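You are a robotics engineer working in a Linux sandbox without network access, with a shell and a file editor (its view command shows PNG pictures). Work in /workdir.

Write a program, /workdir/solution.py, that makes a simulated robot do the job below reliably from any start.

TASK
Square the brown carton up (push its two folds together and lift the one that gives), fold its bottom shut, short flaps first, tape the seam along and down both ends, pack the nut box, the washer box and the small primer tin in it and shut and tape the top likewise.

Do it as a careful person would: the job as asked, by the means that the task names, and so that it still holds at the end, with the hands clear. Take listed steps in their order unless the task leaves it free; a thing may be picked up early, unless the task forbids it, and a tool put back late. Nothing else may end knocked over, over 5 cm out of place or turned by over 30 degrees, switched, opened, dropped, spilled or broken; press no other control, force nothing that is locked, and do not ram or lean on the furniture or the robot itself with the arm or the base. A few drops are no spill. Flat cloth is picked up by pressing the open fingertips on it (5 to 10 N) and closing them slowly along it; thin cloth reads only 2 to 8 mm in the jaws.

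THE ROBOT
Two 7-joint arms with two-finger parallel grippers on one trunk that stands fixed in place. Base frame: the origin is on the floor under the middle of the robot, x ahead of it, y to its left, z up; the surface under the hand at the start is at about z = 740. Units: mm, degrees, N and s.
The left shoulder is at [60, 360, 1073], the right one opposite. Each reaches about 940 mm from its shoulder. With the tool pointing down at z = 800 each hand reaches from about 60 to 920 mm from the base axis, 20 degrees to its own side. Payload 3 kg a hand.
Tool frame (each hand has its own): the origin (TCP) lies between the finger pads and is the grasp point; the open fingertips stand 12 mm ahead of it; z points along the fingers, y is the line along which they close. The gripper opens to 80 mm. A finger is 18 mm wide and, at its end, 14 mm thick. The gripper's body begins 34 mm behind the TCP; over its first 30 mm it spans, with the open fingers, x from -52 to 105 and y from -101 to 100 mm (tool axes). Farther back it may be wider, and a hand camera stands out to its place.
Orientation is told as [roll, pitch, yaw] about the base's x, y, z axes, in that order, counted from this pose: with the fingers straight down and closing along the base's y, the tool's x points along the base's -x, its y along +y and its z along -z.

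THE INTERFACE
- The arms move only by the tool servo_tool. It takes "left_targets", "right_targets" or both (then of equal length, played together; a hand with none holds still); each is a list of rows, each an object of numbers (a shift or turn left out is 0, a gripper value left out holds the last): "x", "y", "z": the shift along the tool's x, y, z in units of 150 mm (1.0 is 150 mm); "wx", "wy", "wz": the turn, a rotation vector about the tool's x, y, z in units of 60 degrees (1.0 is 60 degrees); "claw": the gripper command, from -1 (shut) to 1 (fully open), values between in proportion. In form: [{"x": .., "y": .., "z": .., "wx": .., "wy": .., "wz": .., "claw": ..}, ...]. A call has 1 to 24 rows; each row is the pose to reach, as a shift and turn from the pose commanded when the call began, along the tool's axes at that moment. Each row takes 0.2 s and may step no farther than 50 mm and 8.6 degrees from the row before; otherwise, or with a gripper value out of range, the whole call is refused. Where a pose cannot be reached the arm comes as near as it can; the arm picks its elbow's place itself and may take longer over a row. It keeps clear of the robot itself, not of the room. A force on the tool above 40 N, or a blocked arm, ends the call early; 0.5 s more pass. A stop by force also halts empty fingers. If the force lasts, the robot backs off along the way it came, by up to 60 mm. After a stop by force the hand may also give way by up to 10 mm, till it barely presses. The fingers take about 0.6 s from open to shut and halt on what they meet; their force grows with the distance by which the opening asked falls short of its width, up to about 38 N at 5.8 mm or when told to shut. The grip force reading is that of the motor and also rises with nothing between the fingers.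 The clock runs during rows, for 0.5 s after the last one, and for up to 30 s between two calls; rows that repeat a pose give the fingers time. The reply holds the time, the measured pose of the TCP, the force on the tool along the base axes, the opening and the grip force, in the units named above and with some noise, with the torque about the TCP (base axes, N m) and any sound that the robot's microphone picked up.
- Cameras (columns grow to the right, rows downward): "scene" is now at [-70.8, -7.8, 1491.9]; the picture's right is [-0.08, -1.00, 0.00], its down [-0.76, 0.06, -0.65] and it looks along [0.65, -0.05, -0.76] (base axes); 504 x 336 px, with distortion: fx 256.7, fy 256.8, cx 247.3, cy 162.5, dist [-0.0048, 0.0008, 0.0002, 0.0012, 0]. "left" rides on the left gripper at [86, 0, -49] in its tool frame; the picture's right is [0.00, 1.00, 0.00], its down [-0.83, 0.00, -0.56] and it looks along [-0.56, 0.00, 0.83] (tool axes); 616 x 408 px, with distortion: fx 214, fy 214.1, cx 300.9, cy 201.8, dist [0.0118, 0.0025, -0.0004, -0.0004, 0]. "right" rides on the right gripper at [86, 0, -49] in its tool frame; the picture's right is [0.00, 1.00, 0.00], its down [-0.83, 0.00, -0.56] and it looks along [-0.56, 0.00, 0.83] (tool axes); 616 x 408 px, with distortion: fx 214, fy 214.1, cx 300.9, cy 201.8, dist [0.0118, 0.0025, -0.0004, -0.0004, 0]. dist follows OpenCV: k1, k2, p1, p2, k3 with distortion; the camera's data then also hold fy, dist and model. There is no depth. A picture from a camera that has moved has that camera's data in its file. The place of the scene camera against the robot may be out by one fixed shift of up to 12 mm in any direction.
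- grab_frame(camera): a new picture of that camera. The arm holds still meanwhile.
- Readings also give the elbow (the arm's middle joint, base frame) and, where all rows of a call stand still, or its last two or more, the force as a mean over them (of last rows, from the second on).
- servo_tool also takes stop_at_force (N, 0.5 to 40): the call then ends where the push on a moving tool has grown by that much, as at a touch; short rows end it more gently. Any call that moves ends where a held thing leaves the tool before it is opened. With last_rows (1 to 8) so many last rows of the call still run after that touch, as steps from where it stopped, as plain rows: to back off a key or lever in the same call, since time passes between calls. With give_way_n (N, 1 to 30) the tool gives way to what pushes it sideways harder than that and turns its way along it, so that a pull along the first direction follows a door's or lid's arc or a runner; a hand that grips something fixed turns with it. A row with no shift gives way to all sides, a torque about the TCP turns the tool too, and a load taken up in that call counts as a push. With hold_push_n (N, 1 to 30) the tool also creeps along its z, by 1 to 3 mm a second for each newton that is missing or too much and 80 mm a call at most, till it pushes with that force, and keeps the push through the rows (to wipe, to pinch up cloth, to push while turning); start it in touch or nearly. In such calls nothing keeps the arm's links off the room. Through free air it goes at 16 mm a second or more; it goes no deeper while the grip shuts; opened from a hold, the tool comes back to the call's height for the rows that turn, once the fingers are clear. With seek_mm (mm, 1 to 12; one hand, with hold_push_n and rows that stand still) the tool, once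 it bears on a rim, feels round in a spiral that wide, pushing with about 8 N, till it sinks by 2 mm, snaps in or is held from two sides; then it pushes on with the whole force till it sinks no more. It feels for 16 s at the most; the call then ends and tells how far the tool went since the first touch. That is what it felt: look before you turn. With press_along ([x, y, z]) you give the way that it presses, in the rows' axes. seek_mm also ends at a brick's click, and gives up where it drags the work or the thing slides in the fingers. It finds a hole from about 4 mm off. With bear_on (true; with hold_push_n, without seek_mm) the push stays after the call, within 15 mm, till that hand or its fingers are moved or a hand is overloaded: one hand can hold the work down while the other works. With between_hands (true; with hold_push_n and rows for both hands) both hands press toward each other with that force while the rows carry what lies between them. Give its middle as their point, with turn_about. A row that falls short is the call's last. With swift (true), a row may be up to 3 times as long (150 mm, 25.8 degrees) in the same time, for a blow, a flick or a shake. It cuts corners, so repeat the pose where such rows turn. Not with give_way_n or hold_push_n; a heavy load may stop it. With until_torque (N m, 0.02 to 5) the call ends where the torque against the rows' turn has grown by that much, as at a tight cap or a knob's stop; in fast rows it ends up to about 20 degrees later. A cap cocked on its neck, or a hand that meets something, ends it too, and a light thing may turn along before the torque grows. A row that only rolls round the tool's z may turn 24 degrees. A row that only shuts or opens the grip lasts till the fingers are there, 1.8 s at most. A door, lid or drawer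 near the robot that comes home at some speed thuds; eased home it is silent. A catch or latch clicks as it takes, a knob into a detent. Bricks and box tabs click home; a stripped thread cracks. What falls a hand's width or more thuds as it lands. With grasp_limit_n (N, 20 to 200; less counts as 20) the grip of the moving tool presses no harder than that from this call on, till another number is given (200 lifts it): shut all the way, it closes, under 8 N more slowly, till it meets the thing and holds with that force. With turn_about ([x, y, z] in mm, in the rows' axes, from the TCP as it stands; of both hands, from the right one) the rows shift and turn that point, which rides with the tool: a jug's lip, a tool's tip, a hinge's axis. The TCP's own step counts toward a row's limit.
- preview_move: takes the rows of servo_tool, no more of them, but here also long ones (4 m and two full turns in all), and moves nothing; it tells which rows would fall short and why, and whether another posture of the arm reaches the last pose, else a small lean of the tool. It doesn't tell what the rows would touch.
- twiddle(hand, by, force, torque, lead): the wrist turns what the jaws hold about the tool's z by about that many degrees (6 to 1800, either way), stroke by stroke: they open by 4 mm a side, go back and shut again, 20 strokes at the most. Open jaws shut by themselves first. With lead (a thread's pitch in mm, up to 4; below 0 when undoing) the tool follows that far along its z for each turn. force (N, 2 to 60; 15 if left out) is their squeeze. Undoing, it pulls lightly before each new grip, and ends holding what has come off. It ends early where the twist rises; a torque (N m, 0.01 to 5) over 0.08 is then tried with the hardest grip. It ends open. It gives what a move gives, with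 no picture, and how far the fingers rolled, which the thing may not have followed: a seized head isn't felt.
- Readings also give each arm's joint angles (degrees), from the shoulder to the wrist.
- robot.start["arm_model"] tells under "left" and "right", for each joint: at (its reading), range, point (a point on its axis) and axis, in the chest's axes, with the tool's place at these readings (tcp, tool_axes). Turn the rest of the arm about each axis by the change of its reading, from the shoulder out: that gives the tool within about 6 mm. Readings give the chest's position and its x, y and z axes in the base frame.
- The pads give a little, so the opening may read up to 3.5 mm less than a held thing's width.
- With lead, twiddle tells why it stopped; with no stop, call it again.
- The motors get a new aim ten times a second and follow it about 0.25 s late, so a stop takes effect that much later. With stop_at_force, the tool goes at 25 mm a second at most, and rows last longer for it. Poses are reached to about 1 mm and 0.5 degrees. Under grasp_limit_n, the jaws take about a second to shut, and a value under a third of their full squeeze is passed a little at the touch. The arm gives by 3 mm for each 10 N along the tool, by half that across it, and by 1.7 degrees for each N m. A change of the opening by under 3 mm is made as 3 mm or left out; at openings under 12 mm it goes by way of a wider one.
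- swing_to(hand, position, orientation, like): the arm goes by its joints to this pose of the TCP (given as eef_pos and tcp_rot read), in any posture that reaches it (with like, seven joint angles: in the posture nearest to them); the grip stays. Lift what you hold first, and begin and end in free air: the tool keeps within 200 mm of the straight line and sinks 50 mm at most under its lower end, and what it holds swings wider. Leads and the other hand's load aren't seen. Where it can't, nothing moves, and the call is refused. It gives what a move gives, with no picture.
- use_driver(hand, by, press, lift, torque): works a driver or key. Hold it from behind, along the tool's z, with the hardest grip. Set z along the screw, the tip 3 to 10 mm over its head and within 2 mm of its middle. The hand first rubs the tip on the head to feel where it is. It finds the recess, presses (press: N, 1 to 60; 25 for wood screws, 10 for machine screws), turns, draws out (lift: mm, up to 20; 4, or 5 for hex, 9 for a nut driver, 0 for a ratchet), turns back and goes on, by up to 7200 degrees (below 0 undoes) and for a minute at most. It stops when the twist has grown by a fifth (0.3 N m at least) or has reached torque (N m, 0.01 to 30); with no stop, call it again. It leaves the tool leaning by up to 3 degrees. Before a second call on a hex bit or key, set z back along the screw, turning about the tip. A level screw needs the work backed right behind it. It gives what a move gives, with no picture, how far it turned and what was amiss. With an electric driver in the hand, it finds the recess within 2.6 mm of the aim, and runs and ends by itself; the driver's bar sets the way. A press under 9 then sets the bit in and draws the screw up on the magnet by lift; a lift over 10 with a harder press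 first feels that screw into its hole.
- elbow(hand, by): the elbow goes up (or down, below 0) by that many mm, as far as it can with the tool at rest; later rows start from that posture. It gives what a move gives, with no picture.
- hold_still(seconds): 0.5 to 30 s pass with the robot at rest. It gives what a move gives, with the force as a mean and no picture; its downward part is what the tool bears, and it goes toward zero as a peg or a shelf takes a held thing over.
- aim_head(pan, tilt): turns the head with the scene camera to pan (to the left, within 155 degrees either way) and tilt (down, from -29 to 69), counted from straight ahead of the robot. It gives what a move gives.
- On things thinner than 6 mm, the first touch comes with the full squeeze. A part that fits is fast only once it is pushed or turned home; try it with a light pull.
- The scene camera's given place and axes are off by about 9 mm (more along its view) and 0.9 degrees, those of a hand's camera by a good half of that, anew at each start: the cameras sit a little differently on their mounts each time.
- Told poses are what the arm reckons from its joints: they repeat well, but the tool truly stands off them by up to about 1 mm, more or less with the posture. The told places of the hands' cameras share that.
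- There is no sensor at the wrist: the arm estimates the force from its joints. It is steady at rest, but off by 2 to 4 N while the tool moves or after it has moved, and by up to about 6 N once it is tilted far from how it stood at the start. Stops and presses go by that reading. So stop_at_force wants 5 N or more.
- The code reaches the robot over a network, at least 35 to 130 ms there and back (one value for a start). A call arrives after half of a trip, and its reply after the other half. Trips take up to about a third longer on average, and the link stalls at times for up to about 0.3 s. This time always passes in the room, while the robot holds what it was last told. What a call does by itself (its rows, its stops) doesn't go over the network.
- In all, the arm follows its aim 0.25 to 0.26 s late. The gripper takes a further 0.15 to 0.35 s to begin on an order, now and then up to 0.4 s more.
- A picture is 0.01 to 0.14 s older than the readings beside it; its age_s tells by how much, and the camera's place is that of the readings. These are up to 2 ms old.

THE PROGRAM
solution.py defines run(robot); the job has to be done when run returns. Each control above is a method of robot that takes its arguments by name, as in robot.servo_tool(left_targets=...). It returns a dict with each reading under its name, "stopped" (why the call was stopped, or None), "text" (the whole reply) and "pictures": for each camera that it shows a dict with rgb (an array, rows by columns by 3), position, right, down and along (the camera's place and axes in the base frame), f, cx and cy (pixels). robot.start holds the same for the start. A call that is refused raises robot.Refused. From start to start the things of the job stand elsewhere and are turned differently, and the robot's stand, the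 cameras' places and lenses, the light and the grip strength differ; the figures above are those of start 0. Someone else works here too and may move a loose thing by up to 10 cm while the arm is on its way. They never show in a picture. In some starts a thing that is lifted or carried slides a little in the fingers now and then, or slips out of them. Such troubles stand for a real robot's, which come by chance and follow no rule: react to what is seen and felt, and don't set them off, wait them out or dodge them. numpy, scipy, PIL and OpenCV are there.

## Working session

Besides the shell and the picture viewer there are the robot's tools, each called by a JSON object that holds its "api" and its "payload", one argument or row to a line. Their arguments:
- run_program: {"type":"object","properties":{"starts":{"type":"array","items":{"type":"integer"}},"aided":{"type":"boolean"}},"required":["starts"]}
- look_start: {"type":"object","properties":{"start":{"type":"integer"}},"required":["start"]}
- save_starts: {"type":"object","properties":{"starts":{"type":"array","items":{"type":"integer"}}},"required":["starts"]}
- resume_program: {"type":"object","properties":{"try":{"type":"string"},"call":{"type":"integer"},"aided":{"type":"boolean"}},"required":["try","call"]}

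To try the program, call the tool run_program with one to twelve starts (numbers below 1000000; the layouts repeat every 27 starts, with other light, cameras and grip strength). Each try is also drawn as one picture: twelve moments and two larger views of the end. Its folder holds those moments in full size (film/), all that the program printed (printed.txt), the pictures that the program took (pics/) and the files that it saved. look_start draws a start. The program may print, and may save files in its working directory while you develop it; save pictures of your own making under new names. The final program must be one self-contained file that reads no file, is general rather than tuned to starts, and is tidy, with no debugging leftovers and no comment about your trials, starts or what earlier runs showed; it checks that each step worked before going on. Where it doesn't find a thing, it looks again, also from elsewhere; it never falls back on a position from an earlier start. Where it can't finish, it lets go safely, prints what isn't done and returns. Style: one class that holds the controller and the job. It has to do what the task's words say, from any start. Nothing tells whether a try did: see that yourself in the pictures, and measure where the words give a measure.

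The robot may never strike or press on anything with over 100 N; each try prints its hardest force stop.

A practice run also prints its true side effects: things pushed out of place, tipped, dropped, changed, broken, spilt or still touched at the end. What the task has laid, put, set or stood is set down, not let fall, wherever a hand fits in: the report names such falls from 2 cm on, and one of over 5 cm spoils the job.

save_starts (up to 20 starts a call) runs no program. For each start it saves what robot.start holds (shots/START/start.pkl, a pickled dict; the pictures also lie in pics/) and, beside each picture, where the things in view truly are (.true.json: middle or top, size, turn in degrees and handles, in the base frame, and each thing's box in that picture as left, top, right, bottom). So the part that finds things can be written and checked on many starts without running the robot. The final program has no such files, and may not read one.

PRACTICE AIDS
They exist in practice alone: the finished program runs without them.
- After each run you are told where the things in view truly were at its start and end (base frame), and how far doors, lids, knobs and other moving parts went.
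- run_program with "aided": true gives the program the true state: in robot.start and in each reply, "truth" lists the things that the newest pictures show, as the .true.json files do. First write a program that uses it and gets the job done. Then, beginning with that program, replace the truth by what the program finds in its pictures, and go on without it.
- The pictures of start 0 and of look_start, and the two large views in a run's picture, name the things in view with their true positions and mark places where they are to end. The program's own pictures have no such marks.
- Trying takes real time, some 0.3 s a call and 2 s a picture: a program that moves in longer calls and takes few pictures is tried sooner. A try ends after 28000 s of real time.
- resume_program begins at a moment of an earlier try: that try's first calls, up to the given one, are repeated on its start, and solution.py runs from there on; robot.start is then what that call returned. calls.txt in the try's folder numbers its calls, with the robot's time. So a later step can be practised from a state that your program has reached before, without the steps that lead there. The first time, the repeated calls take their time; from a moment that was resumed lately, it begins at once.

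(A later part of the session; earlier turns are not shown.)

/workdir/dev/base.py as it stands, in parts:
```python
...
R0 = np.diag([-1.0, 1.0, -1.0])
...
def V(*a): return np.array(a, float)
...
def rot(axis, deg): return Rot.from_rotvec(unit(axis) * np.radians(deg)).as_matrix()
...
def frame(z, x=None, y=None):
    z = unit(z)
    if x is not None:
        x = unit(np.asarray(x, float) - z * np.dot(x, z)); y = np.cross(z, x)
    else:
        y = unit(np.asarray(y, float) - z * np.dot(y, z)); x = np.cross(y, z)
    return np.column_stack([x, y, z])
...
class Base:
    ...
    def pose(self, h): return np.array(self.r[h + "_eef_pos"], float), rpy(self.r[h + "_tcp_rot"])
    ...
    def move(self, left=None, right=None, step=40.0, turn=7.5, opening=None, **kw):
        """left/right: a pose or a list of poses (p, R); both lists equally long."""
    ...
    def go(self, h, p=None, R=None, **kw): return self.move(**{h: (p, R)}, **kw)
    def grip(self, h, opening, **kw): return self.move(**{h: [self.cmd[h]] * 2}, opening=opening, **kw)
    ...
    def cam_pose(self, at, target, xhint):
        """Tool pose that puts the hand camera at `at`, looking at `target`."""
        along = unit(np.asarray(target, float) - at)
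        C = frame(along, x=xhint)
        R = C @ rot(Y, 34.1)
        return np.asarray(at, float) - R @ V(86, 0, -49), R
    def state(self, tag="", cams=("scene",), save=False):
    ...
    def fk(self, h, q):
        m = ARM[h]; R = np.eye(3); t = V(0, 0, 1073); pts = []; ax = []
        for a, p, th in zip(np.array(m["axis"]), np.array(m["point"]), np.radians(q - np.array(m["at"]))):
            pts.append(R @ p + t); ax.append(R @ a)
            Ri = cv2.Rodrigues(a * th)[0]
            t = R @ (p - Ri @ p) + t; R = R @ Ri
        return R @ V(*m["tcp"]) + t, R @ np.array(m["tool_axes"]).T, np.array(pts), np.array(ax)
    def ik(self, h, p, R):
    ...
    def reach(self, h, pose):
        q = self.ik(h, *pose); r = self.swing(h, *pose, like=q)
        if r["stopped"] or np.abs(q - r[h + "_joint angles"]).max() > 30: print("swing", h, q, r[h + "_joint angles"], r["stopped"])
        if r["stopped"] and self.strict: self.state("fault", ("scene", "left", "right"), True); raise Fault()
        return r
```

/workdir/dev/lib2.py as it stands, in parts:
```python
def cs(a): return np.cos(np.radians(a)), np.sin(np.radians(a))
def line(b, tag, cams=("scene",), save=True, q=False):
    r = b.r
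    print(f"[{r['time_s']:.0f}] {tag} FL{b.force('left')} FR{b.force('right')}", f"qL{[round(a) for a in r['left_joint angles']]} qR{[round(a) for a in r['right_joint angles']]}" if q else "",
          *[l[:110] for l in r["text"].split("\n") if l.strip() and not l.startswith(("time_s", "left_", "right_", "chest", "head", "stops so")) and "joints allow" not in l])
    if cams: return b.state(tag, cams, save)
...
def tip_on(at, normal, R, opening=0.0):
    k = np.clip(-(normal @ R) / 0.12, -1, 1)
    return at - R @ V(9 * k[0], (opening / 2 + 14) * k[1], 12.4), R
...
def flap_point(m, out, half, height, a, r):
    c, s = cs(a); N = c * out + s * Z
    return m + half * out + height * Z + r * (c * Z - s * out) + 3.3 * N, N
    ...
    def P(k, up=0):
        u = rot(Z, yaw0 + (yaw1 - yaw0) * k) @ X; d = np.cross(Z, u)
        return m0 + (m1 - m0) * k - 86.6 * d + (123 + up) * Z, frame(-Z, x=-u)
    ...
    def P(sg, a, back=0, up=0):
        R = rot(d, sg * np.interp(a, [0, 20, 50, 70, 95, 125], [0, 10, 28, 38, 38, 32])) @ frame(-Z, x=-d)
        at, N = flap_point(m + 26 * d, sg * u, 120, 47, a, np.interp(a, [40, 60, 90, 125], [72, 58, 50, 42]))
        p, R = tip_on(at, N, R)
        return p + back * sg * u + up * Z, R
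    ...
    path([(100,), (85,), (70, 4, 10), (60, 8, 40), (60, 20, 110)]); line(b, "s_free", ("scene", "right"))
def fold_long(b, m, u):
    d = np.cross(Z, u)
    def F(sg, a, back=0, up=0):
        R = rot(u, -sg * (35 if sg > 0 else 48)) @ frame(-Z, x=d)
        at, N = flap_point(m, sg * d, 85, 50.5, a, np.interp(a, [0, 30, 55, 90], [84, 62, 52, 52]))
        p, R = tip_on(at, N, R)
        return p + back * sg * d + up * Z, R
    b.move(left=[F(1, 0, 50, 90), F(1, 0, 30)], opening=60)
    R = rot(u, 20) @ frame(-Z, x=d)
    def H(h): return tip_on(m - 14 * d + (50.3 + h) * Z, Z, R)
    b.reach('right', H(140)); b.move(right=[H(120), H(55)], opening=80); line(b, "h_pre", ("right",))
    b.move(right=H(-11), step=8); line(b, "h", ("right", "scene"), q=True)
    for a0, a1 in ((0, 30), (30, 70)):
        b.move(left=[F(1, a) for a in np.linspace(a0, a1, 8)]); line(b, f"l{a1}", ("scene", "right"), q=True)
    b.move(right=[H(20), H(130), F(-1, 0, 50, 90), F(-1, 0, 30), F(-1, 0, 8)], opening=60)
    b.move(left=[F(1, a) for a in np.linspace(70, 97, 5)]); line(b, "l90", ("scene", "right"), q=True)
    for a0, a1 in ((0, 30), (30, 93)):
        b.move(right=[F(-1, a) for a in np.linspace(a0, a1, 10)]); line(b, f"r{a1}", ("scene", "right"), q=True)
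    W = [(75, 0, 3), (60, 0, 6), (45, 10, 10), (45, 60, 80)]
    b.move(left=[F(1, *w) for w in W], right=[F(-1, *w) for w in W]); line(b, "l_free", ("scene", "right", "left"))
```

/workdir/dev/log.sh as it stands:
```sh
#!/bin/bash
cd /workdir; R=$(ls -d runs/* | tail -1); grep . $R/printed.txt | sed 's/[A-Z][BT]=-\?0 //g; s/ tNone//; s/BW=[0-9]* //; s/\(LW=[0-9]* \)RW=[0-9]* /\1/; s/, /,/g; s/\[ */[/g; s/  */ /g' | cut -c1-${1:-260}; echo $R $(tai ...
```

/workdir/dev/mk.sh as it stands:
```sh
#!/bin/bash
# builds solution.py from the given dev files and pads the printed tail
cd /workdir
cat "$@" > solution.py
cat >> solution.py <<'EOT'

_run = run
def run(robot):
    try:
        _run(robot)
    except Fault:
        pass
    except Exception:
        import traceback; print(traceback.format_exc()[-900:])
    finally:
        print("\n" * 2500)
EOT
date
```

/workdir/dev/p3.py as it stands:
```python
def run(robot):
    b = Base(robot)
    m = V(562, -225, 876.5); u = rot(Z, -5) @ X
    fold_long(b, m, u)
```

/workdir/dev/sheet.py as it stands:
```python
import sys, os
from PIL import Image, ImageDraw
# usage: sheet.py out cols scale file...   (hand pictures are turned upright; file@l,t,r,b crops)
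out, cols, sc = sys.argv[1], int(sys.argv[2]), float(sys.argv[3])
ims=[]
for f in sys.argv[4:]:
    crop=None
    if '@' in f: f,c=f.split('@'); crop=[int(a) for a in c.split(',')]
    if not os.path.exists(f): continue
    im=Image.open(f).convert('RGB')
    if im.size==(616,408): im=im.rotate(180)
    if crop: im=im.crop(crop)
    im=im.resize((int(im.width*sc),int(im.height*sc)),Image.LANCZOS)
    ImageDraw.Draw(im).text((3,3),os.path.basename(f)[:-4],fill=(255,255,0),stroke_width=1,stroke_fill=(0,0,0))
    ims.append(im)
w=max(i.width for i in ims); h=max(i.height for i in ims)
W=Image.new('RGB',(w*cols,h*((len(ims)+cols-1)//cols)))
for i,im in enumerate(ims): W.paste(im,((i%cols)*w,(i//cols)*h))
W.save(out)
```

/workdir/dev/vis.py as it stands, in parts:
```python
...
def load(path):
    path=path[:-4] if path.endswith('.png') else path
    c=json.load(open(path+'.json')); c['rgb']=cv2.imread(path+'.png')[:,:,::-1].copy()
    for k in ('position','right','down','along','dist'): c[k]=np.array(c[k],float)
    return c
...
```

View /tmp/s.png

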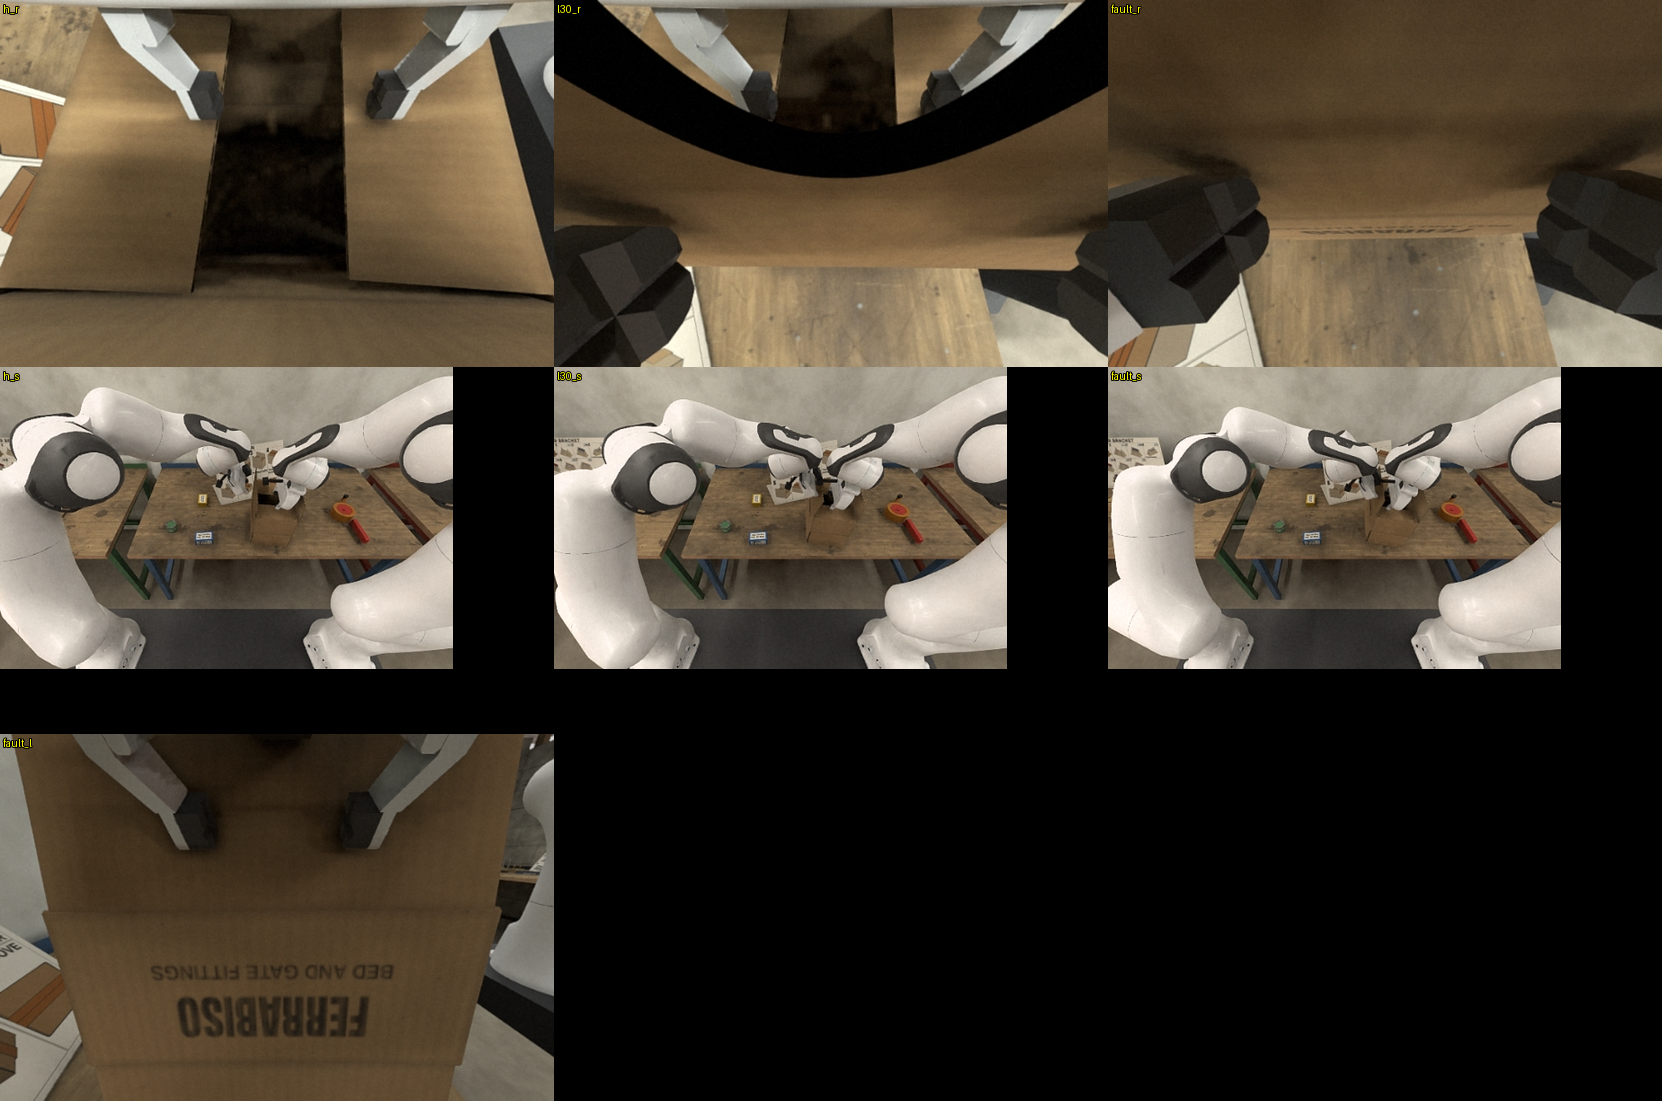

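View /workdir/runs/024_start6/film.png

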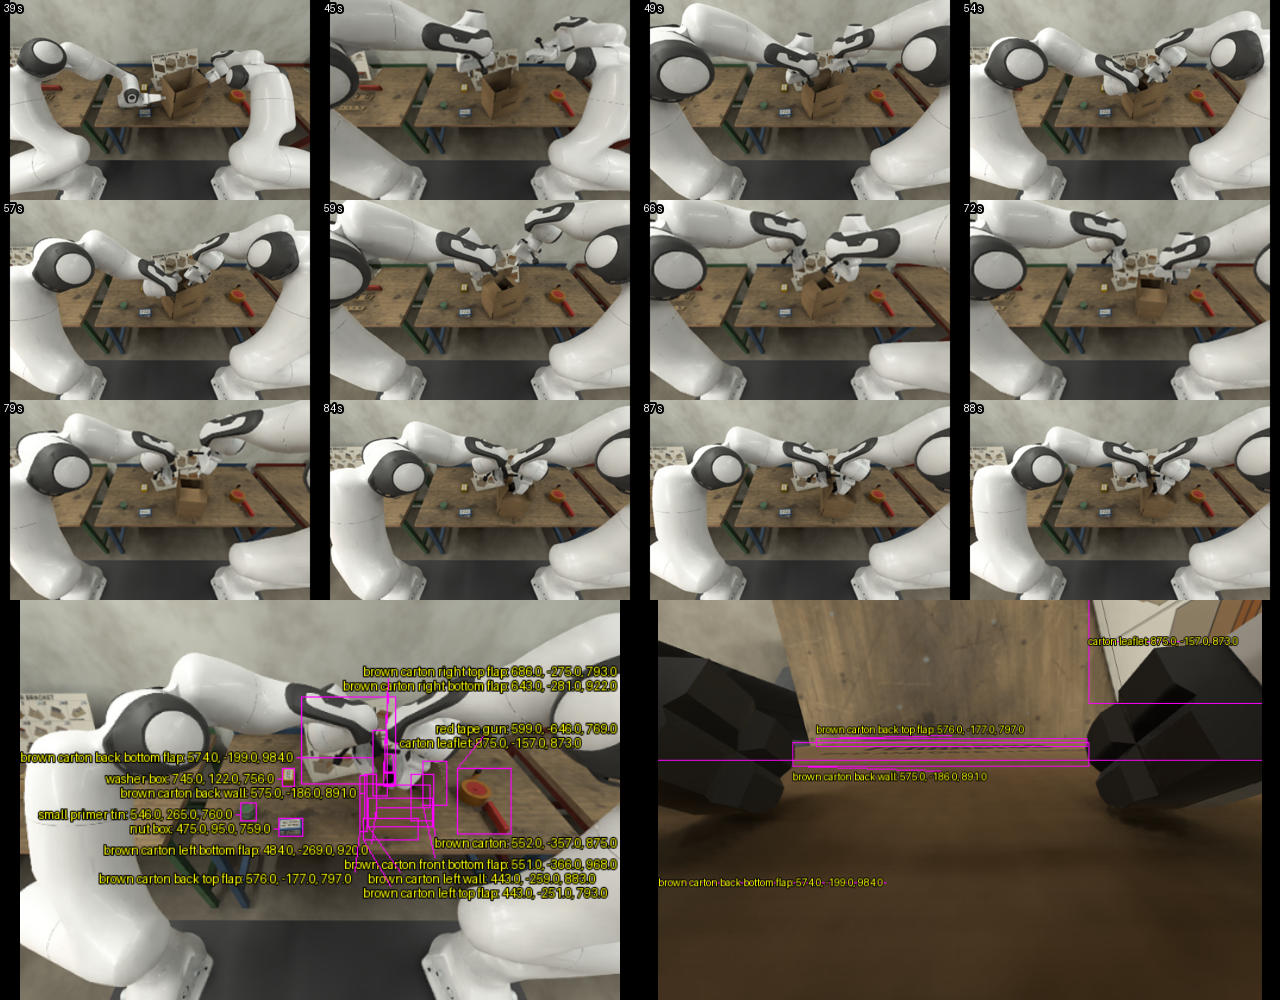

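```bash
cd /workdir; python3 - <<'E'
import json
t=json.load(open('runs/024_start6/h_s.json'))['truth']
for x in t: print({k:v for k,v in x.items() if k not in('box',)})
E
cat > dev/k3.py <<'E'
exec(open('/workdir/dev/base.py').read()); exec(open('/workdir/dev/lib2.py').read())
b=Base.__new__(Base)
def q(h,P):
    a=b.ik(h,*P); p,R,_,_=b.fk(h,a); return [int(x) for x in a], round(np.linalg.norm(p-P[0]))
def G(m,yaw,a,tilt=68,cam=-1):
    u=rot(Z,yaw)@X; d=np.cross(Z,u); K=rot(u,a); c,s=cs(tilt)
    return m+85*d+50.5*Z+K@(-109*u+1.6*d+72*Z), K@frame(s*u-c*Z,x=cam*Z)
if __name__=='__main__':
  for cam in(-1,1):
    for yaw,a in((-80,0),(-65,0),(-35,0),(-10,0),(-10,30),(-10,65)):
        print(cam,yaw,a,q('left',G(V(580,-220,876.5),yaw,a,cam=cam)))
E
python3 dev/k3.py
```

```text
{'name': 'brown carton', 'centre': [557.0, -312.0, 876.0], 'size': [240.0, 101.0, 4.0], 'yaw': -5.0, 'tilt': 90, 'foot_top_z': [826.0, 927.0]}
{'name': 'nut box', 'centre': [475.0, 95.0, 759.0], 'size': [85.0, 52.0, 38.0], 'yaw': -86.0, 'tilt': 0, 'foot_top_z': [740.0, 778.0]}
{'name': 'brown carton inside', 'top': [565.0, -226.0, 921.0], 'size': [228.0, 158.0], 'yaw': -5.0}
{'name': 'washer box', 'centre': [745.0, 122.0, 756.0], 'size': [75.0, 48.0, 32.0], 'yaw': 1.0, 'tilt': 0, 'foot_top_z': [740.0, 772.0]}
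{'name': 'small primer tin', 'centre': [546.0, 265.0, 760.0], 'size': [54.0, 54.0, 40.0], 'yaw': 28.0, 'tilt': 0, 'foot_top_z': [740.0, 780.0]}
{'name': 'brown carton back bottom flap', 'centre': [579.0, -140.0, 970.0], 'handles': [[618.0, -143.0, 1005.0]], 'moves': 'turns', 'axis': [1.0, -0.09, 0.0], 'pivot': [579.0, -140.0, 927.0], 'now': -0.3, 'shut_open': [90.0, 0.0]}
{'name': 'brown carton left bottom flap', 'centre': [490.0, -220.0, 922.0], 'handles': [[528.0, -198.0, 921.0]], 'moves': 'turns', 'axis': [0.13, 0.99, 0.0], 'pivot': [447.0, -214.0, 923.0], 'now': 91.5, 'shut_open': [90.0, 0.0]}
{'name': 'brown carton front bottom flap', 'centre': [557.0, -313.0, 970.0], 'handles': [[518.0, -310.0, 1005.0]], 'moves': 'turns', 'axis': [-1.0, 0.09, 0.0], 'pivot': [557.0, -312.0, 927.0], 'now': -0.9, 'shut_open': [90.0, 0.0]}
{'name': 'brown carton right bottom flap', 'centre': [647.0, -232.0, 922.0], 'handles': [[609.0, -254.0, 922.0]], 'moves': 'turns', 'axis': [-0.13, -0.99, 0.0], 'pivot': [689.0, -237.0, 923.0], 'now': 91.0, 'shut_open': [90.0, 0.0]}
{'name': 'brown carton back wall', 'centre': [579.0, -140.0, 876.0], 'moves': 'turns', 'axis': [0.0, 0.0, 1.0], 'pivot': [699.0, -153.0, 876.0], 'now': 92.3, 'shut_open': [90.0, 0.0]}
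{'name': 'brown carton left wall', 'centre': [447.0, -214.0, 876.0], 'moves': 'turns', 'axis': [0.0, 0.0, 1.0], 'pivot': [460.0, -130.0, 876.0], 'now': 87.7, 'shut_open': [90.0, 0.0]}
{'name': 'brown carton right wall', 'centre': [690.0, -237.0, 876.0], 'moves': 'turns', 'axis': [0.0, 0.0, 1.0], 'pivot': [677.0, -321.0, 876.0], 'now': 87.7, 'shut_open': [90.0, 0.0]}
{'name': 'brown carton front top flap', 'centre': [557.0, -312.0, 783.0], 'handles': [[557.0, -311.0, 748.0]], 'moves': 'turns', 'axis': [1.0, -0.09, 0.0], 'pivot': [557.0, -312.0, 826.0], 'now': 0.6, 'shut_open': [90.0, 0.0]}
{'name': 'brown carton back top flap', 'centre': [579.0, -140.0, 783.0], 'handles': [[579.0, -141.0, 748.0]], 'moves': 'turns', 'axis': [-1.0, 0.09, 0.0], 'pivot': [579.0, -140.0, 826.0], 'now': 0.7, 'shut_open': [90.0, 0.0]}
{'name': 'brown carton left top flap', 'centre': [447.0, -214.0, 787.0], 'handles': [[447.0, -214.0, 752.0]], 'moves': 'turns', 'axis': [-0.13, -0.99, 0.0], 'pivot': [447.0, -214.0, 830.0], 'now': 0.0, 'shut_open': [90.0, 0.0]}
{'name': 'brown carton right top flap', 'centre': [689.0, -237.0, 787.0], 'handles': [[689.0, -237.0, 752.0]], 'moves': 'turns', 'axis': [0.13, 0.99, 0.0], 'pivot': [689.0, -237.0, 830.0], 'now': 0.0, 'shut_open': [90.0, 0.0]}
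-1 -80 0 ([27, 29, 5, 101, 97, 42, -126], 0)
-1 -65 0 ([36, 21, 0, 110, 121, 31, -137], 0)
-1 -35 0 ([121, 65, -79, 120, 154, 27, -91], 0)
-1 -10 0 ([118, 58, -61, 109, 114, -17, -42], 0)
-1 -10 30 ([59, 21, 2, 115, -96, 58, 101], 0)
-1 -10 65 ([69, 33, -1, 104, -92, 74, 71], 0)
1 -80 0 ([14, 30, 20, 101, 92, 37, 53], 0)
1 -65 0 ([31, 22, 5, 110, 121, 29, 41], 0)
1 -35 0 ([12, 16, 30, 120, -156, 25, -26], 0)
1 -10 0 ([56, 13, -2, 124, -109, 43, -43], 0)
1 -10 30 ([63, 21, -1, 115, -95, 57, -77], 0)
1 -10 65 ([69, 33, -2, 104, -92, 73, -108], 0)
```

```bash
cd /workdir; python3 - <<'E'
s=open('dev/lib2.py').read()
s=s[:s.index('def fold_long')]+'''def fold_long(b, m, u):
    d = np.cross(Z, u)
    def G(a, back=0, up=0):
        K = rot(u, a); c, s = cs(68)
        return m + 85 * d + (50.5 + up) * Z + K @ (-(106 + back) * u + 1.6 * d + 72 * Z), K @ frame(s * u - c * Z, x=Z)
    def F(a, back=0, up=0):
        R = rot(u, 48) @ frame(-Z, x=d)
        at, N = flap_point(m + 15 * u, -d, 85, 50.5, a, np.interp(a, [0, 30, 55, 90], [80, 62, 56, 56]))
        p, R = tip_on(at, N, R)
        return p - back * d + up * Z, R
    b.reach('left', G(0, 60, 70))
    b.move(left=[G(0, 50), G(0)], opening=36); line(b, "g_pre", ("left",), q=True)
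    b.grip("left", 0); line(b, "g", ("left",))
    R = rot(u, 26) @ frame(-Z, x=d)
    def H(h): return tip_on(m + (50.3 + h) * Z, Z, R)
    b.reach('right', H(140)); b.move(right=[H(120), H(55)], opening=80); line(b, "h_pre", ("left",))
    b.move(right=H(-4), step=8); line(b, "h", ("right", "left"), q=True)
    for a0, a1 in ((0, 20), (20, 45)):
        b.move(left=[G(a) for a in np.linspace(a0, a1, 8)]); line(b, f"l{a1}", ("left", "right"), q=True)
    b.move(right=[(H(0)[0] + 30 * Z, R), (H(130)[0], R), F(0, 50, 90), F(0, 30), F(0, 8)], opening=60); line(b, "r_pre", ("left",), q=True)
    for a0, a1 in ((0, 30), (30, 95)):
        b.move(right=[F(a) for a in np.linspace(a0, a1, 10)]); line(b, f"r{a1}", ("left",), q=True)
    b.move(left=[G(a) for a in np.linspace(45, 70, 6)]); line(b, "l70", ("left", "right"), q=True)
    b.move(right=[F(*w) for w in [(75, 0, 3), (60, 0, 6), (45, 10, 10), (45, 60, 80)]])
    b.move(left=[G(a) for a in np.linspace(70, 35, 6)]); b.grip("left", 36); b.move(left=[G(35, 50), G(20, 60, 80)]); line(b, "l_free", ("scene", "right", "left"))
'''
open('dev/lib2.py','w').write(s)
E
dev/mk.sh dev/base.py dev/lib2.py dev/p3.py
```

```text
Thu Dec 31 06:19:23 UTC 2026
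```

{"api": "resume_program", "payload": {
  "try": "024_start6",
  "call": 52,
  "aided": true
}}

```text
start 6: the program ran to its end; ended at 109 s after 33 calls; force stops 0; side effects: none; picture: runs/025_start6/film.png
truly, at the start (base frame, mm): brown carton middle [597.0, -196.0, 742.0], turned -75.0 degrees; nut box middle [475.0, 95.0, 759.0], turned -86.0 degrees; brown carton inside top [554.0, -207.0, 828.0], turned -75.0 degrees; washer box middle [745.0, 122.0, 756.0], turned 1.0 degrees; small primer tin middle [546.0, 265.0, 760.0], turned 28.0 degrees; brown carton back bottom flap middle [550.0, -384.0, 752.0], turned to 0.0 degrees (shut 90.0, open 0.0); brown carton back wall middle [641.0, -360.0, 752.0], turned to 178.0 degrees (shut 90.0, open 0.0); brown carton front bottom flap middle [507.0, -220.0, 742.0], turned to 0.0 degrees (shut 90.0, open 0.0); brown carton back top flap middle [732.0, -336.0, 752.0], turned to 0.0 degrees (shut 90.0, open 0.0); brown carton left bottom flap middle [501.0, -185.0, 749.0], turned to 0.0 degrees (shut 90.0, open 0.0); brown carton left wall middle [588.0, -162.0, 749.0], turned to 2.0 degrees (shut 90.0, open 0.0); red tape gun middle [599.0, -646.0, 769.0], turned 1.0 degrees; brown carton front top flap middle [688.0, -171.0, 742.0], turned to 0.0 degrees (shut 90.0, open 0.0); brown carton left top flap middle [675.0, -139.0, 749.0], turned to 0.0 degrees (shut 90.0, open 0.0)
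truly, at the end (base frame, mm): brown carton middle [565.0, -309.0, 876.0], turned -2.0 degrees; nut box middle [475.0, 95.0, 759.0], turned -86.0 degrees; brown carton inside top [569.0, -222.0, 921.0], turned -2.0 degrees; washer box middle [745.0, 122.0, 756.0], turned 1.0 degrees; small primer tin middle [546.0, 265.0, 760.0], turned 28.0 degrees; brown carton front bottom flap middle [567.0, -277.0, 957.0], turned to 46.3 degrees (shut 90.0, open 0.0); brown carton left bottom flap middle [490.0, -218.0, 926.0], turned to 86.9 degrees (shut 90.0, open 0.0); brown carton right bottom flap middle [647.0, -225.0, 925.0], turned to 87.1 degrees (shut 90.0, open 0.0); brown carton back bottom flap middle [571.0, -160.0, 963.0], turned to 35.0 degrees (shut 90.0, open 0.0); brown carton left wall middle [447.0, -217.0, 876.0], turned to 90.0 degrees (shut 90.0, open 0.0); brown carton right wall middle [691.0, -227.0, 876.0], turned to 90.0 degrees (shut 90.0, open 0.0); brown carton back wall middle [572.0, -135.0, 876.0], turned to 90.0 degrees (shut 90.0, open 0.0); brown carton front top flap middle [565.0, -308.0, 783.0], turned to 1.5 degrees (shut 90.0, open 0.0); brown carton left top flap middle [447.0, -217.0, 787.0], turned to 0.0 degrees (shut 90.0, open 0.0); brown carton right top flap middle [691.0, -227.0, 787.0], turned to 0.0 degrees (shut 90.0, open 0.0); brown carton back top flap middle [572.0, -136.0, 783.0], turned to 0.9 degrees (shut 90.0, open 0.0)
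truly, parts that move: brown carton back bottom flap turns from 90 (shut) to 0 (open) degrees: 0 at the start, -0.2 to 68.8 on the way, 35 at the end; brown carton back wall turns from 90 (shut) to 0 (open) degrees: 178 at the start, 88.1 to 178 on the way, 90 at the end; brown carton front bottom flap turns from 90 (shut) to 0 (open) degrees: 0 at the start, -0.3 to 90 on the way, 46.3 at the end; brown carton back top flap turns from 90 (shut) to 0 (open) degrees: 0 at the start, 0 to 1 on the way, 0.9 at the end; brown carton left bottom flap turns from 90 (shut) to 0 (open) degrees: 0 at the start, 0 to 120.8 on the way, 86.9 at the end; brown carton left wall turns from 90 (shut) to 0 (open) degrees: 2 at the start, 2 to 91.9 on the way, 90 at the end; brown carton front top flap turns from 90 (shut) to 0 (open) degrees: 0 at the start, 0 to 4.5 on the way, 1.5 at the end; brown carton left top flap turns from 90 (shut) to 0 (open) degrees: 0 at the start, 0 to 0 on the way, 0 at the end
```

```bash
cd /workdir; dev/log.sh
```

```text
[79] g_pre FL[0.1 -0.4 -1.5] FR[0.4 0.5 -0.1] qL[50,14,11,124,-102,52,-46] qR[-5,-9,10,129,2,60,9]
 TRUE g_pre: LB=61 RB=61 BT=1 LW=87 | carton:[552,-311,876] y-5.0 t90 inside:[560,-225,921] y-5.0
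[81] g FL[0.2 -0.7 -1.6] FR[0.4 0.3 -0.1] 
 TRUE g: LB=61 RB=61 BT=1 FT=1 LW=87 | carton:[552,-312,876] y-5.0 t90 inside:[560,-226,921] y-5.0
[85] h_pre FL[-1.4 0. -2. ] FR[0.8 1.8 0.4] 
 TRUE h_pre: LB=61 RB=61 BT=1 FT=1 LW=87 | carton:[552,-312,876] y-5.0 t90 inside:[560,-226,921] y-5.0
[87] h FL[0.2 0.1 -1.6] FR[-1. 1.5 4. ] qL[50,14,11,124,-102,52,-46] qR[-4,5,14,136,40,39,74]
 TRUE h: LB=91 RB=90 BT=1 LW=91 | carton:[564,-313,876] y-5.0 t90 inside:[571,-226,921] y-5.0
[89] l20 FL[1.6 2.2 2. ] FR[-2.6 -0.1 4.1] qL[53,20,12,116,-94,62,-69] qR[-4,6,14,135,39,39,74]
 TRUE l20: BB=18 LB=91 RB=91 BT=1 FT=1 LW=91 | carton:[564,-315,876] y-5.0 t90 inside:[571,-228,921] y-5.0
[92] l45 FL[1.8 0.7 4.5] FR[-2.6 1.3 3.6] qL[58,30,12,106,-91,75,-93] qR[-4,6,14,135,39,39,74]
 TRUE l45: BB=43 LB=91 RB=90 BT=1 FT=1 LW=91 | carton:[564,-315,876] y-5.0 t90 inside:[572,-229,921] y-5.0
[95] r_pre FL[-0.9 -3.2 0.9] FR[-0.5 1.6 -0.8] qL[58,30,12,106,-90,75,-93] qR[-11,3,-1,130,53,67,53]
 TRUE r_pre: BB=43 LB=88 RB=86 BT=1 FT=1 LW=91 | carton:[565,-314,877] y-5.0 t90 inside:[572,-228,921] y-5.0
[97] r30 FL[-1.8 4. 1.4] FR[0.6 -4.4 3.1] qL[58,30,12,106,-90,76,-93] qR[-9,5,2,131,56,63,52]
 TRUE r30: BB=44 FB=23 LB=88 RB=86 BT=1 LW=91 | carton:[569,-308,876] y-3.0 t90 inside:[573,-221,921] y-3.0
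[100] r95 FL[0.9 0.8 0.4] FR[-0.3 1.7 7.8] qL[58,30,12,106,-90,76,-93] qR[-6,10,5,132,62,56,49]
 TRUE r95: BB=44 FB=90 LB=90 RB=90 BT=1 FT=4 LW=91 | carton:[573,-306,876] y-1.0 t90 inside:[574,-219,921] y-1.0
[102] l70 FL[1.3 -1.4 1.8] FR[-0.2 1.8 6.9] qL[63,40,10,98,-92,87,-114] qR[-6,10,5,132,62,56,49]
 TRUE l70: BB=68 FB=90 LB=90 RB=90 BT=1 FT=4 LW=92 | carton:[572,-309,876] y-2.0 t90 inside:[575,-222,921] y-2.0
[108] l_free FL[0.8 -1.2 -1.8] FR[0.8 1.8 -1. ] 
 TRUE l_free: BB=35 FB=46 LB=87 RB=87 BT=1 FT=2 LW=90 | inside:[569,-222,921] y-2.0 carton:[565,-309,876] y-2.0 t90
runs/025_start6 85 108.8 s grab_frame 06:20:47
```

```bash
cd /workdir; for r in 003_start1 004_start6 005_start6 006_start2 007_start6 008_start6 009_start6 010_start6 011_start6 012_start6 013_start6; do echo $r: $(cd runs/$r; ls *.png | tr '\n' ' ' | cut -c1-250); done
```

```text
003_start1: film.png fold_l.png fold_r.png gun_side.png gun_side2.png gun_top.png gun_top2.png leaflet.png scene.png
004_start6: film.png g0.png g1.png g2.png g3.png g4.png v0.png v1.png v2.png v3.png v4.png v5.png
005_start6: film.png n0.png n1.png n2.png n3.png n4.png n5.png n6.png
006_start2: film.png finger_back.png finger_side.png hand_back.png hand_back_shut.png hand_side.png l0.png l1.png l2.png r0.png r1.png r2.png
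007_start6: a10_r.png a10_s.png a20_r.png a20_s.png a35_r.png a35_s.png a50_r.png a50_s.png a5_r.png a5_s.png a65_r.png a65_s.png a75_r.png a75_s.png b20_r.png b20_s.png b35_r.png b35_s.png b50_r.png b50_s.png b65_r.png b65_s.png film.png l2.png touch_l.png touc
008_start6: a10_r.png a10_s.png a20_r.png a20_s.png a35_r.png a35_s.png a50_r.png a50_s.png a5_r.png a5_s.png a65_r.png a65_s.png a75_r.png a75_s.png b20_r.png b20_s.png b35_r.png b35_s.png b50_r.png b50_s.png b65_r.png b65_s.png film.png l2.png touch_l.png touc
009_start6: end_l.png end_r.png film.png touch_l.png touch_r.png
010_start6: a100_0_l.png a100_0_s.png a110_0_l.png a110_0_s.png a120_0_l.png a120_0_s.png a20_0_l.png a20_0_s.png a2_0_l.png a2_0_s.png a40_0_l.png a40_0_s.png a60_0_l.png a60_0_s.png a70_0_l.png a70_0_s.png a80_0_l.png a80_0_s.png a80_40_l.png a80_40_s.png a8_0
011_start6: drag_r.png end_r.png end_s.png film.png grip_r.png lift_r.png lift_s.png t0.png t1.png t2.png t3.png t4.png t5.png u110.png u125.png up_r.png up_s.png v1.png
012_start6: film.png w0_l.png w1_l.png w2_l.png w3_l.png
013_start6: film.png k0_0.png k0_1.png k0_2.png k1_0.png k1_1.png k1_2.png k2_0.png k2_1.png k2_2.png k3_0.png k3_1.png k3_2.png
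```

```bash
cd /workdir; python3 dev/sheet.py /tmp/s.png 3 0.9 runs/003_start1/gun_top.png runs/005_start6/{n0,n2,n4,n6}.png runs/013_start6/k0_0.png
```

```text
(no output)
```

View /tmp/s.png

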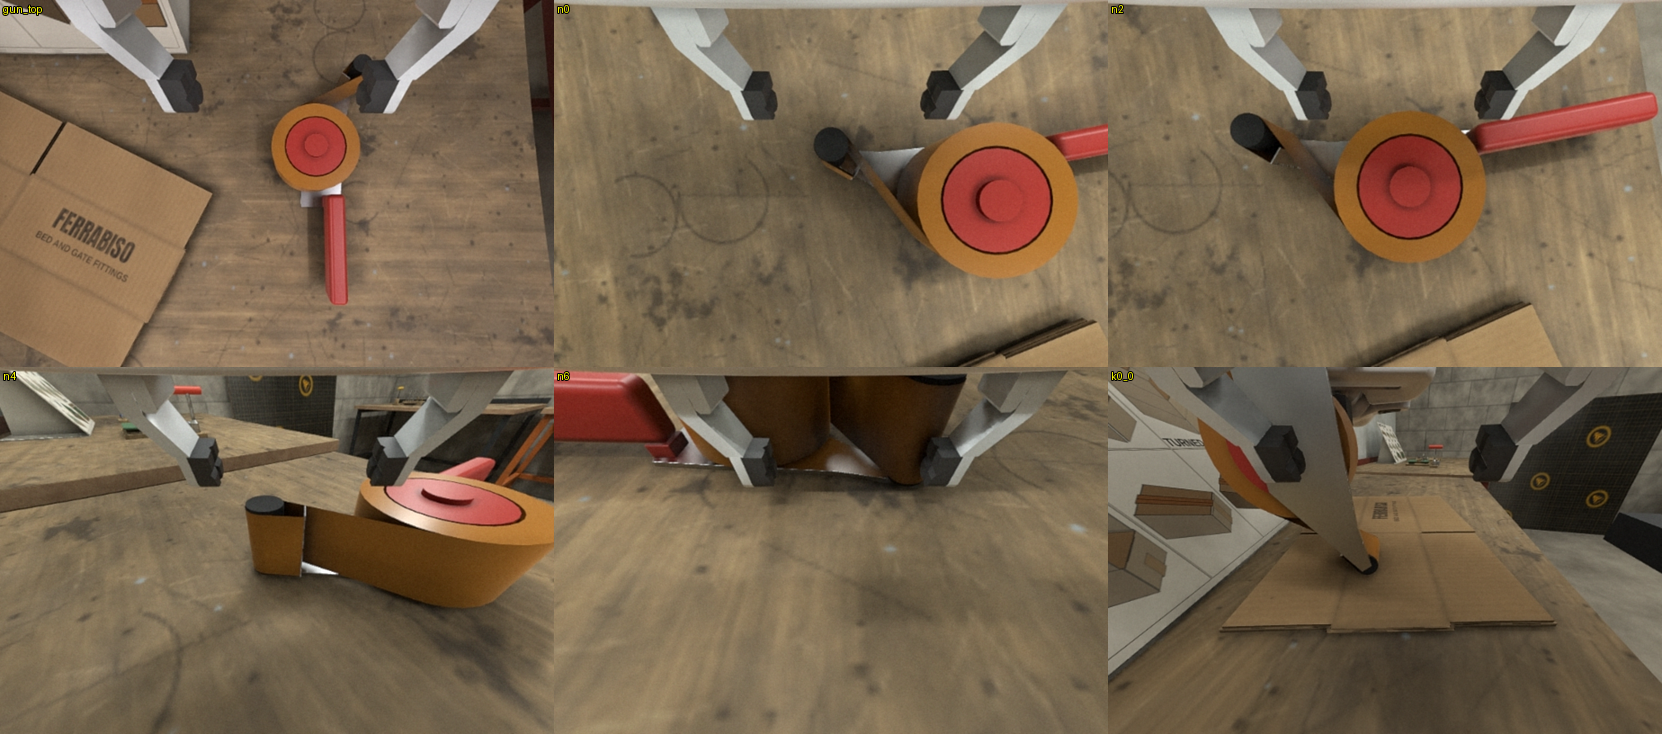

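```bash
cd /workdir; cat >> dev/lib2.py <<'E'
ROLLER = V(-179.5, -32.5, 0)
def gun_pose(c, T, phi):
    R = frame(np.cross(T, Z), x=cs(phi)[0] * T + cs(phi)[1] * Z)
    return c - R @ ROLLER, R
def take_gun(b):
    b.state("gun"); g = b.truth["red tape gun"]; G = rot(Z, g["yaw"]); h = V(*g["handles"][0]) + G @ V(55, 0, 0)
    b.reach("right", (h + 250 * Z, G @ R0))
    b.move(right=[(h + 60 * Z, G @ R0), (h, G @ R0)], opening=45); b.grip("right", 0)
    b.go("right", h + 250 * Z, step=25); line(b, "gun", ("right",), q=True)
def press_long(b, m, u):
    d = np.cross(Z, u); R = frame(-Z, x=-u)
    def P(h, s=0): return m - 92 * u + s * d + (53.8 + 12.4 + h) * Z, R
    b.reach("left", P(150, 60)); b.move(left=[P(120, 5), P(80, 5)], opening=80)
    b.move(left=P(35), step=10); line(b, "p35", ("left",))
    b.move(left=[P(20), P(-6)], opening=56, step=8); line(b, "p0", ("left",), q=True)
E
cat > dev/p4.py <<'E'
def run(robot):
    b = Base(robot); b.mute = ()
    m = V(569, -222, 876.5); u = rot(Z, -2) @ X; d = np.cross(Z, u); T = -u
    take_gun(b)
    def C(s, h, phi, side=0): return gun_pose(m + s * u + side * d + (53.8 + h) * Z, T, phi)
    b.reach("right", C(150, 60, 90, -180)); line(b, "gun_up", ("scene",), q=True)
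    press_long(b, m, u)
    def ln(tag): line(b, tag, ("left", "scene"), q=True); p, R = b.pose("right"); r = p + R @ ROLLER - m; print("   roller", V(r @ u, r @ d, r[2] - 53.8), b.r["right_ft_torque"], b.r["right_opening"])
    b.move(right=[C(155, 60, 100), C(150, -50, 110)]); ln("t_pre")
    b.move(right=C(131, -50, 110), step=5); ln("t_touch")
    b.move(right=C(131, 0, 110), step=8); ln("t_up")
    b.move(right=[C(123.3 + 8 * cs(a)[0], 7 * cs(a)[1], 110) for a in (30, 60, 90)] + [C(100, 7, 105)], step=8); ln("t_corner")
    b.move(right=C(50, 7, 100), step=10); ln("t_50")
    L = b.cmd["left"]; b.go("left", L[0] + 90 * Z); ln("t_off")
    b.reach("left", b.cam_pose(m - 120 * u + 200 * d + 220 * Z, m + 50 * Z, -Z)); ln("t_look")
    b.move(right=C(-123, 7, 70), step=10); ln("t_end")
E
dev/mk.sh dev/base.py dev/lib2.py dev/p4.py
```

```text
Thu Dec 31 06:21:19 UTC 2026
```

{"api": "resume_program", "payload": {
  "try": "025_start6",
  "call": 85,
  "aided": true
}}

```text
start 6: the program ran to its end; ended at 109 s after 1 calls; force stops 0; side effects: none; picture: runs/026_start6/film.png
truly, at the start (base frame, mm): brown carton middle [597.0, -196.0, 742.0], turned -75.0 degrees; nut box middle [475.0, 95.0, 759.0], turned -86.0 degrees; brown carton inside top [554.0, -207.0, 828.0], turned -75.0 degrees; washer box middle [745.0, 122.0, 756.0], turned 1.0 degrees; small primer tin middle [546.0, 265.0, 760.0], turned 28.0 degrees; brown carton back bottom flap middle [550.0, -384.0, 752.0], turned to 0.0 degrees (shut 90.0, open 0.0); brown carton back wall middle [641.0, -360.0, 752.0], turned to 178.0 degrees (shut 90.0, open 0.0); brown carton front bottom flap middle [507.0, -220.0, 742.0], turned to 0.0 degrees (shut 90.0, open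 0.0); brown carton back top flap middle [732.0, -336.0, 752.0], turned to 0.0 degrees (shut 90.0, open 0.0); brown carton left bottom flap middle [501.0, -185.0, 749.0], turned to 0.0 degrees (shut 90.0, open 0.0); brown carton left wall middle [588.0, -162.0, 749.0], turned to 2.0 degrees (shut 90.0, open 0.0); red tape gun middle [599.0, -646.0, 769.0], turned 1.0 degrees; brown carton front top flap middle [688.0, -171.0, 742.0], turned to 0.0 degrees (shut 90.0, open 0.0); brown carton left top flap middle [675.0, -139.0, 749.0], turned to 0.0 degrees (shut 90.0, open 0.0)
truly, at the end (base frame, mm): brown carton middle [565.0, -309.0, 876.0], turned -2.0 degrees; nut box middle [475.0, 95.0, 759.0], turned -86.0 degrees; brown carton inside top [569.0, -222.0, 921.0], turned -2.0 degrees; washer box middle [745.0, 122.0, 756.0], turned 1.0 degrees; small primer tin middle [546.0, 265.0, 760.0], turned 28.0 degrees; brown carton front bottom flap middle [567.0, -277.0, 957.0], turned to 46.3 degrees (shut 90.0, open 0.0); brown carton left bottom flap middle [490.0, -218.0, 926.0], turned to 86.9 degrees (shut 90.0, open 0.0); brown carton right bottom flap middle [647.0, -225.0, 925.0], turned to 87.1 degrees (shut 90.0, open 0.0); brown carton back bottom flap middle [571.0, -160.0, 963.0], turned to 35.0 degrees (shut 90.0, open 0.0); brown carton left wall middle [447.0, -217.0, 876.0], turned to 90.0 degrees (shut 90.0, open 0.0); brown carton right wall middle [691.0, -227.0, 876.0], turned to 90.0 degrees (shut 90.0, open 0.0); brown carton back wall middle [572.0, -135.0, 876.0], turned to 90.0 degrees (shut 90.0, open 0.0); brown carton front top flap middle [565.0, -308.0, 783.0], turned to 1.5 degrees (shut 90.0, open 0.0); brown carton left top flap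 middle [447.0, -217.0, 787.0], turned to 0.0 degrees (shut 90.0, open 0.0); brown carton right top flap middle [691.0, -227.0, 787.0], turned to 0.0 degrees (shut 90.0, open 0.0); brown carton back top flap middle [572.0, -136.0, 783.0], turned to 0.9 degrees (shut 90.0, open 0.0)
truly, parts that move: brown carton back bottom flap turns from 90 (shut) to 0 (open) degrees: 0 at the start, -0.2 to 68.8 on the way, 35 at the end; brown carton back wall turns from 90 (shut) to 0 (open) degrees: 178 at the start, 88.1 to 178 on the way, 90 at the end; brown carton front bottom flap turns from 90 (shut) to 0 (open) degrees: 0 at the start, -0.3 to 90 on the way, 46.3 at the end; brown carton back top flap turns from 90 (shut) to 0 (open) degrees: 0 at the start, 0 to 0.9 on the way, 0.9 at the end; brown carton left bottom flap turns from 90 (shut) to 0 (open) degrees: 0 at the start, 0 to 91 on the way, 86.9 at the end; brown carton left wall turns from 90 (shut) to 0 (open) degrees: 2 at the start, 2 to 91.9 on the way, 90 at the end; brown carton front top flap turns from 90 (shut) to 0 (open) degrees: 0 at the start, 0 to 4.5 on the way, 1.5 at the end; brown carton left top flap turns from 90 (shut) to 0 (open) degrees: 0 at the start, 0 to 0 on the way, 0 at the end
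```

```bash
cd /workdir; dev/log.sh
```

```text
 TRUE gun: BB=35 FB=46 LB=87 RB=87 BT=1 FT=2 LW=90 | carton:[565,-309,876] y-2.0 t90 inside:[569,-222,921] y-2.0
Traceback (most recent call last):
 File "solution.py",line 313,in run
 _run(robot)
 ~~~~^^^^^^^
 File "solution.py",line 296,in run
 take_gun(b)
 ~~~~~~~~^^^
 File "solution.py",line 283,in take_gun
 b.state("gun"); g = b.truth["red tape gun"]; G = rot(Z,g["yaw"]); h = V(*g["handles"][0]) + G @ V(55,0,0)
 ~~~~~~~^^^^^^^^^^^^^^^^
KeyError: 'red tape gun'
runs/026_start6 86 108.8 s grab_frame 06:22:17
```

```bash
cd /workdir; sed -i 's/    take_gun(b)/    b.truth.setdefault("red tape gun", dict(yaw=1, handles=[[506, -665, 769]])); take_gun(b)/' dev/p4.py; dev/mk.sh dev/base.py dev/lib2.py dev/p4.py
```

```text
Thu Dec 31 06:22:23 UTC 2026
```

{"api": "resume_program", "payload": {
  "try": "025_start6",
  "call": 85,
  "aided": true
}}

```text
start 6: the program ran to its end; ended at 152 s after 39 calls; force stops 0; side effects: parcel gun is still touched; picture: runs/027_start6/film.png
truly, at the start (base frame, mm): brown carton middle [597.0, -196.0, 742.0], turned -75.0 degrees; nut box middle [475.0, 95.0, 759.0], turned -86.0 degrees; brown carton inside top [554.0, -207.0, 828.0], turned -75.0 degrees; washer box middle [745.0, 122.0, 756.0], turned 1.0 degrees; small primer tin middle [546.0, 265.0, 760.0], turned 28.0 degrees; brown carton back bottom flap middle [550.0, -384.0, 752.0], turned to 0.0 degrees (shut 90.0, open 0.0); brown carton back wall middle [641.0, -360.0, 752.0], turned to 178.0 degrees (shut 90.0, open 0.0); brown carton front bottom flap middle [507.0, -220.0, 742.0], turned to 0.0 degrees (shut 90.0, open 0.0); brown carton back top flap middle [732.0, -336.0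, 752.0], turned to 0.0 degrees (shut 90.0, open 0.0); brown carton left bottom flap middle [501.0, -185.0, 749.0], turned to 0.0 degrees (shut 90.0, open 0.0); brown carton left wall middle [588.0, -162.0, 749.0], turned to 2.0 degrees (shut 90.0, open 0.0); red tape gun middle [599.0, -646.0, 769.0], turned 1.0 degrees; brown carton front top flap middle [688.0, -171.0, 742.0], turned to 0.0 degrees (shut 90.0, open 0.0); brown carton left top flap middle [675.0, -139.0, 749.0], turned to 0.0 degrees (shut 90.0, open 0.0)
truly, at the end (base frame, mm): nut box middle [475.0, 95.0, 759.0], turned -86.0 degrees; brown carton inside top [561.0, -223.0, 926.0], turned -2.0 degrees; washer box middle [745.0, 122.0, 756.0], turned 1.0 degrees; small primer tin middle [546.0, 265.0, 760.0], turned 28.0 degrees; red tape gun middle [444.0, -217.0, 1091.0], turned -2.0 degrees; brown carton back bottom flap middle [563.0, -179.0, 932.0], turned to 90.2 degrees (shut 90.0, open 0.0); brown carton left bottom flap middle [482.0, -220.0, 925.0], turned to 90.0 degrees (shut 90.0, open 0.0); brown carton back wall middle [566.0, -136.0, 881.0], turned to 90.2 degrees (shut 90.0, open 0.0); brown carton front bottom flap middle [559.0, -267.0, 932.0], turned to 90.3 degrees (shut 90.0, open 0.0); brown carton right bottom flap middle [640.0, -226.0, 931.0], turned to 90.0 degrees (shut 90.0, open 0.0); brown carton left wall middle [441.0, -219.0, 876.0], turned to 89.8 degrees (shut 90.0, open 0.0); brown carton back top flap middle [570.0, -137.0, 787.0], turned to 1.6 degrees (shut 90.0, open 0.0); brown carton left top flap middle [445.0, -219.0, 786.0], turned to 0.0 degrees (shut 90.0, open 0.0); carton leaflet middle [875.0, -157.0, 873.0], turned -73.0 degrees
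truly, parts that move: brown carton back bottom flap turns from 90 (shut) to 0 (open) degrees: 0 at the start, 0 to 90.2 on the way, 90.2 at the end; brown carton back wall turns from 90 (shut) to 0 (open) degrees: 178 at the start, 90 to 178 on the way, 90.2 at the end; brown carton front bottom flap turns from 90 (shut) to 0 (open) degrees: 0 at the start, 0 to 90.3 on the way, 90.3 at the end; brown carton back top flap turns from 90 (shut) to 0 (open) degrees: 0 at the start, 0 to 1.8 on the way, 1.6 at the end; brown carton left bottom flap turns from 90 (shut) to 0 (open) degrees: 0 at the start, 0 to 90 on the way, 90 at the end; brown carton left wall turns from 90 (shut) to 0 (open) degrees: 2 at the start, 2 to 90 on the way, 89.8 at the end; brown carton front top flap turns from 90 (shut) to 0 (open) degrees: 0 at the start, 0 to 1.5 on the way, 0.6 at the end; brown carton left top flap turns from 90 (shut) to 0 (open) degrees: 0 at the start, 0 to 0 on the way, 0 at the end
```

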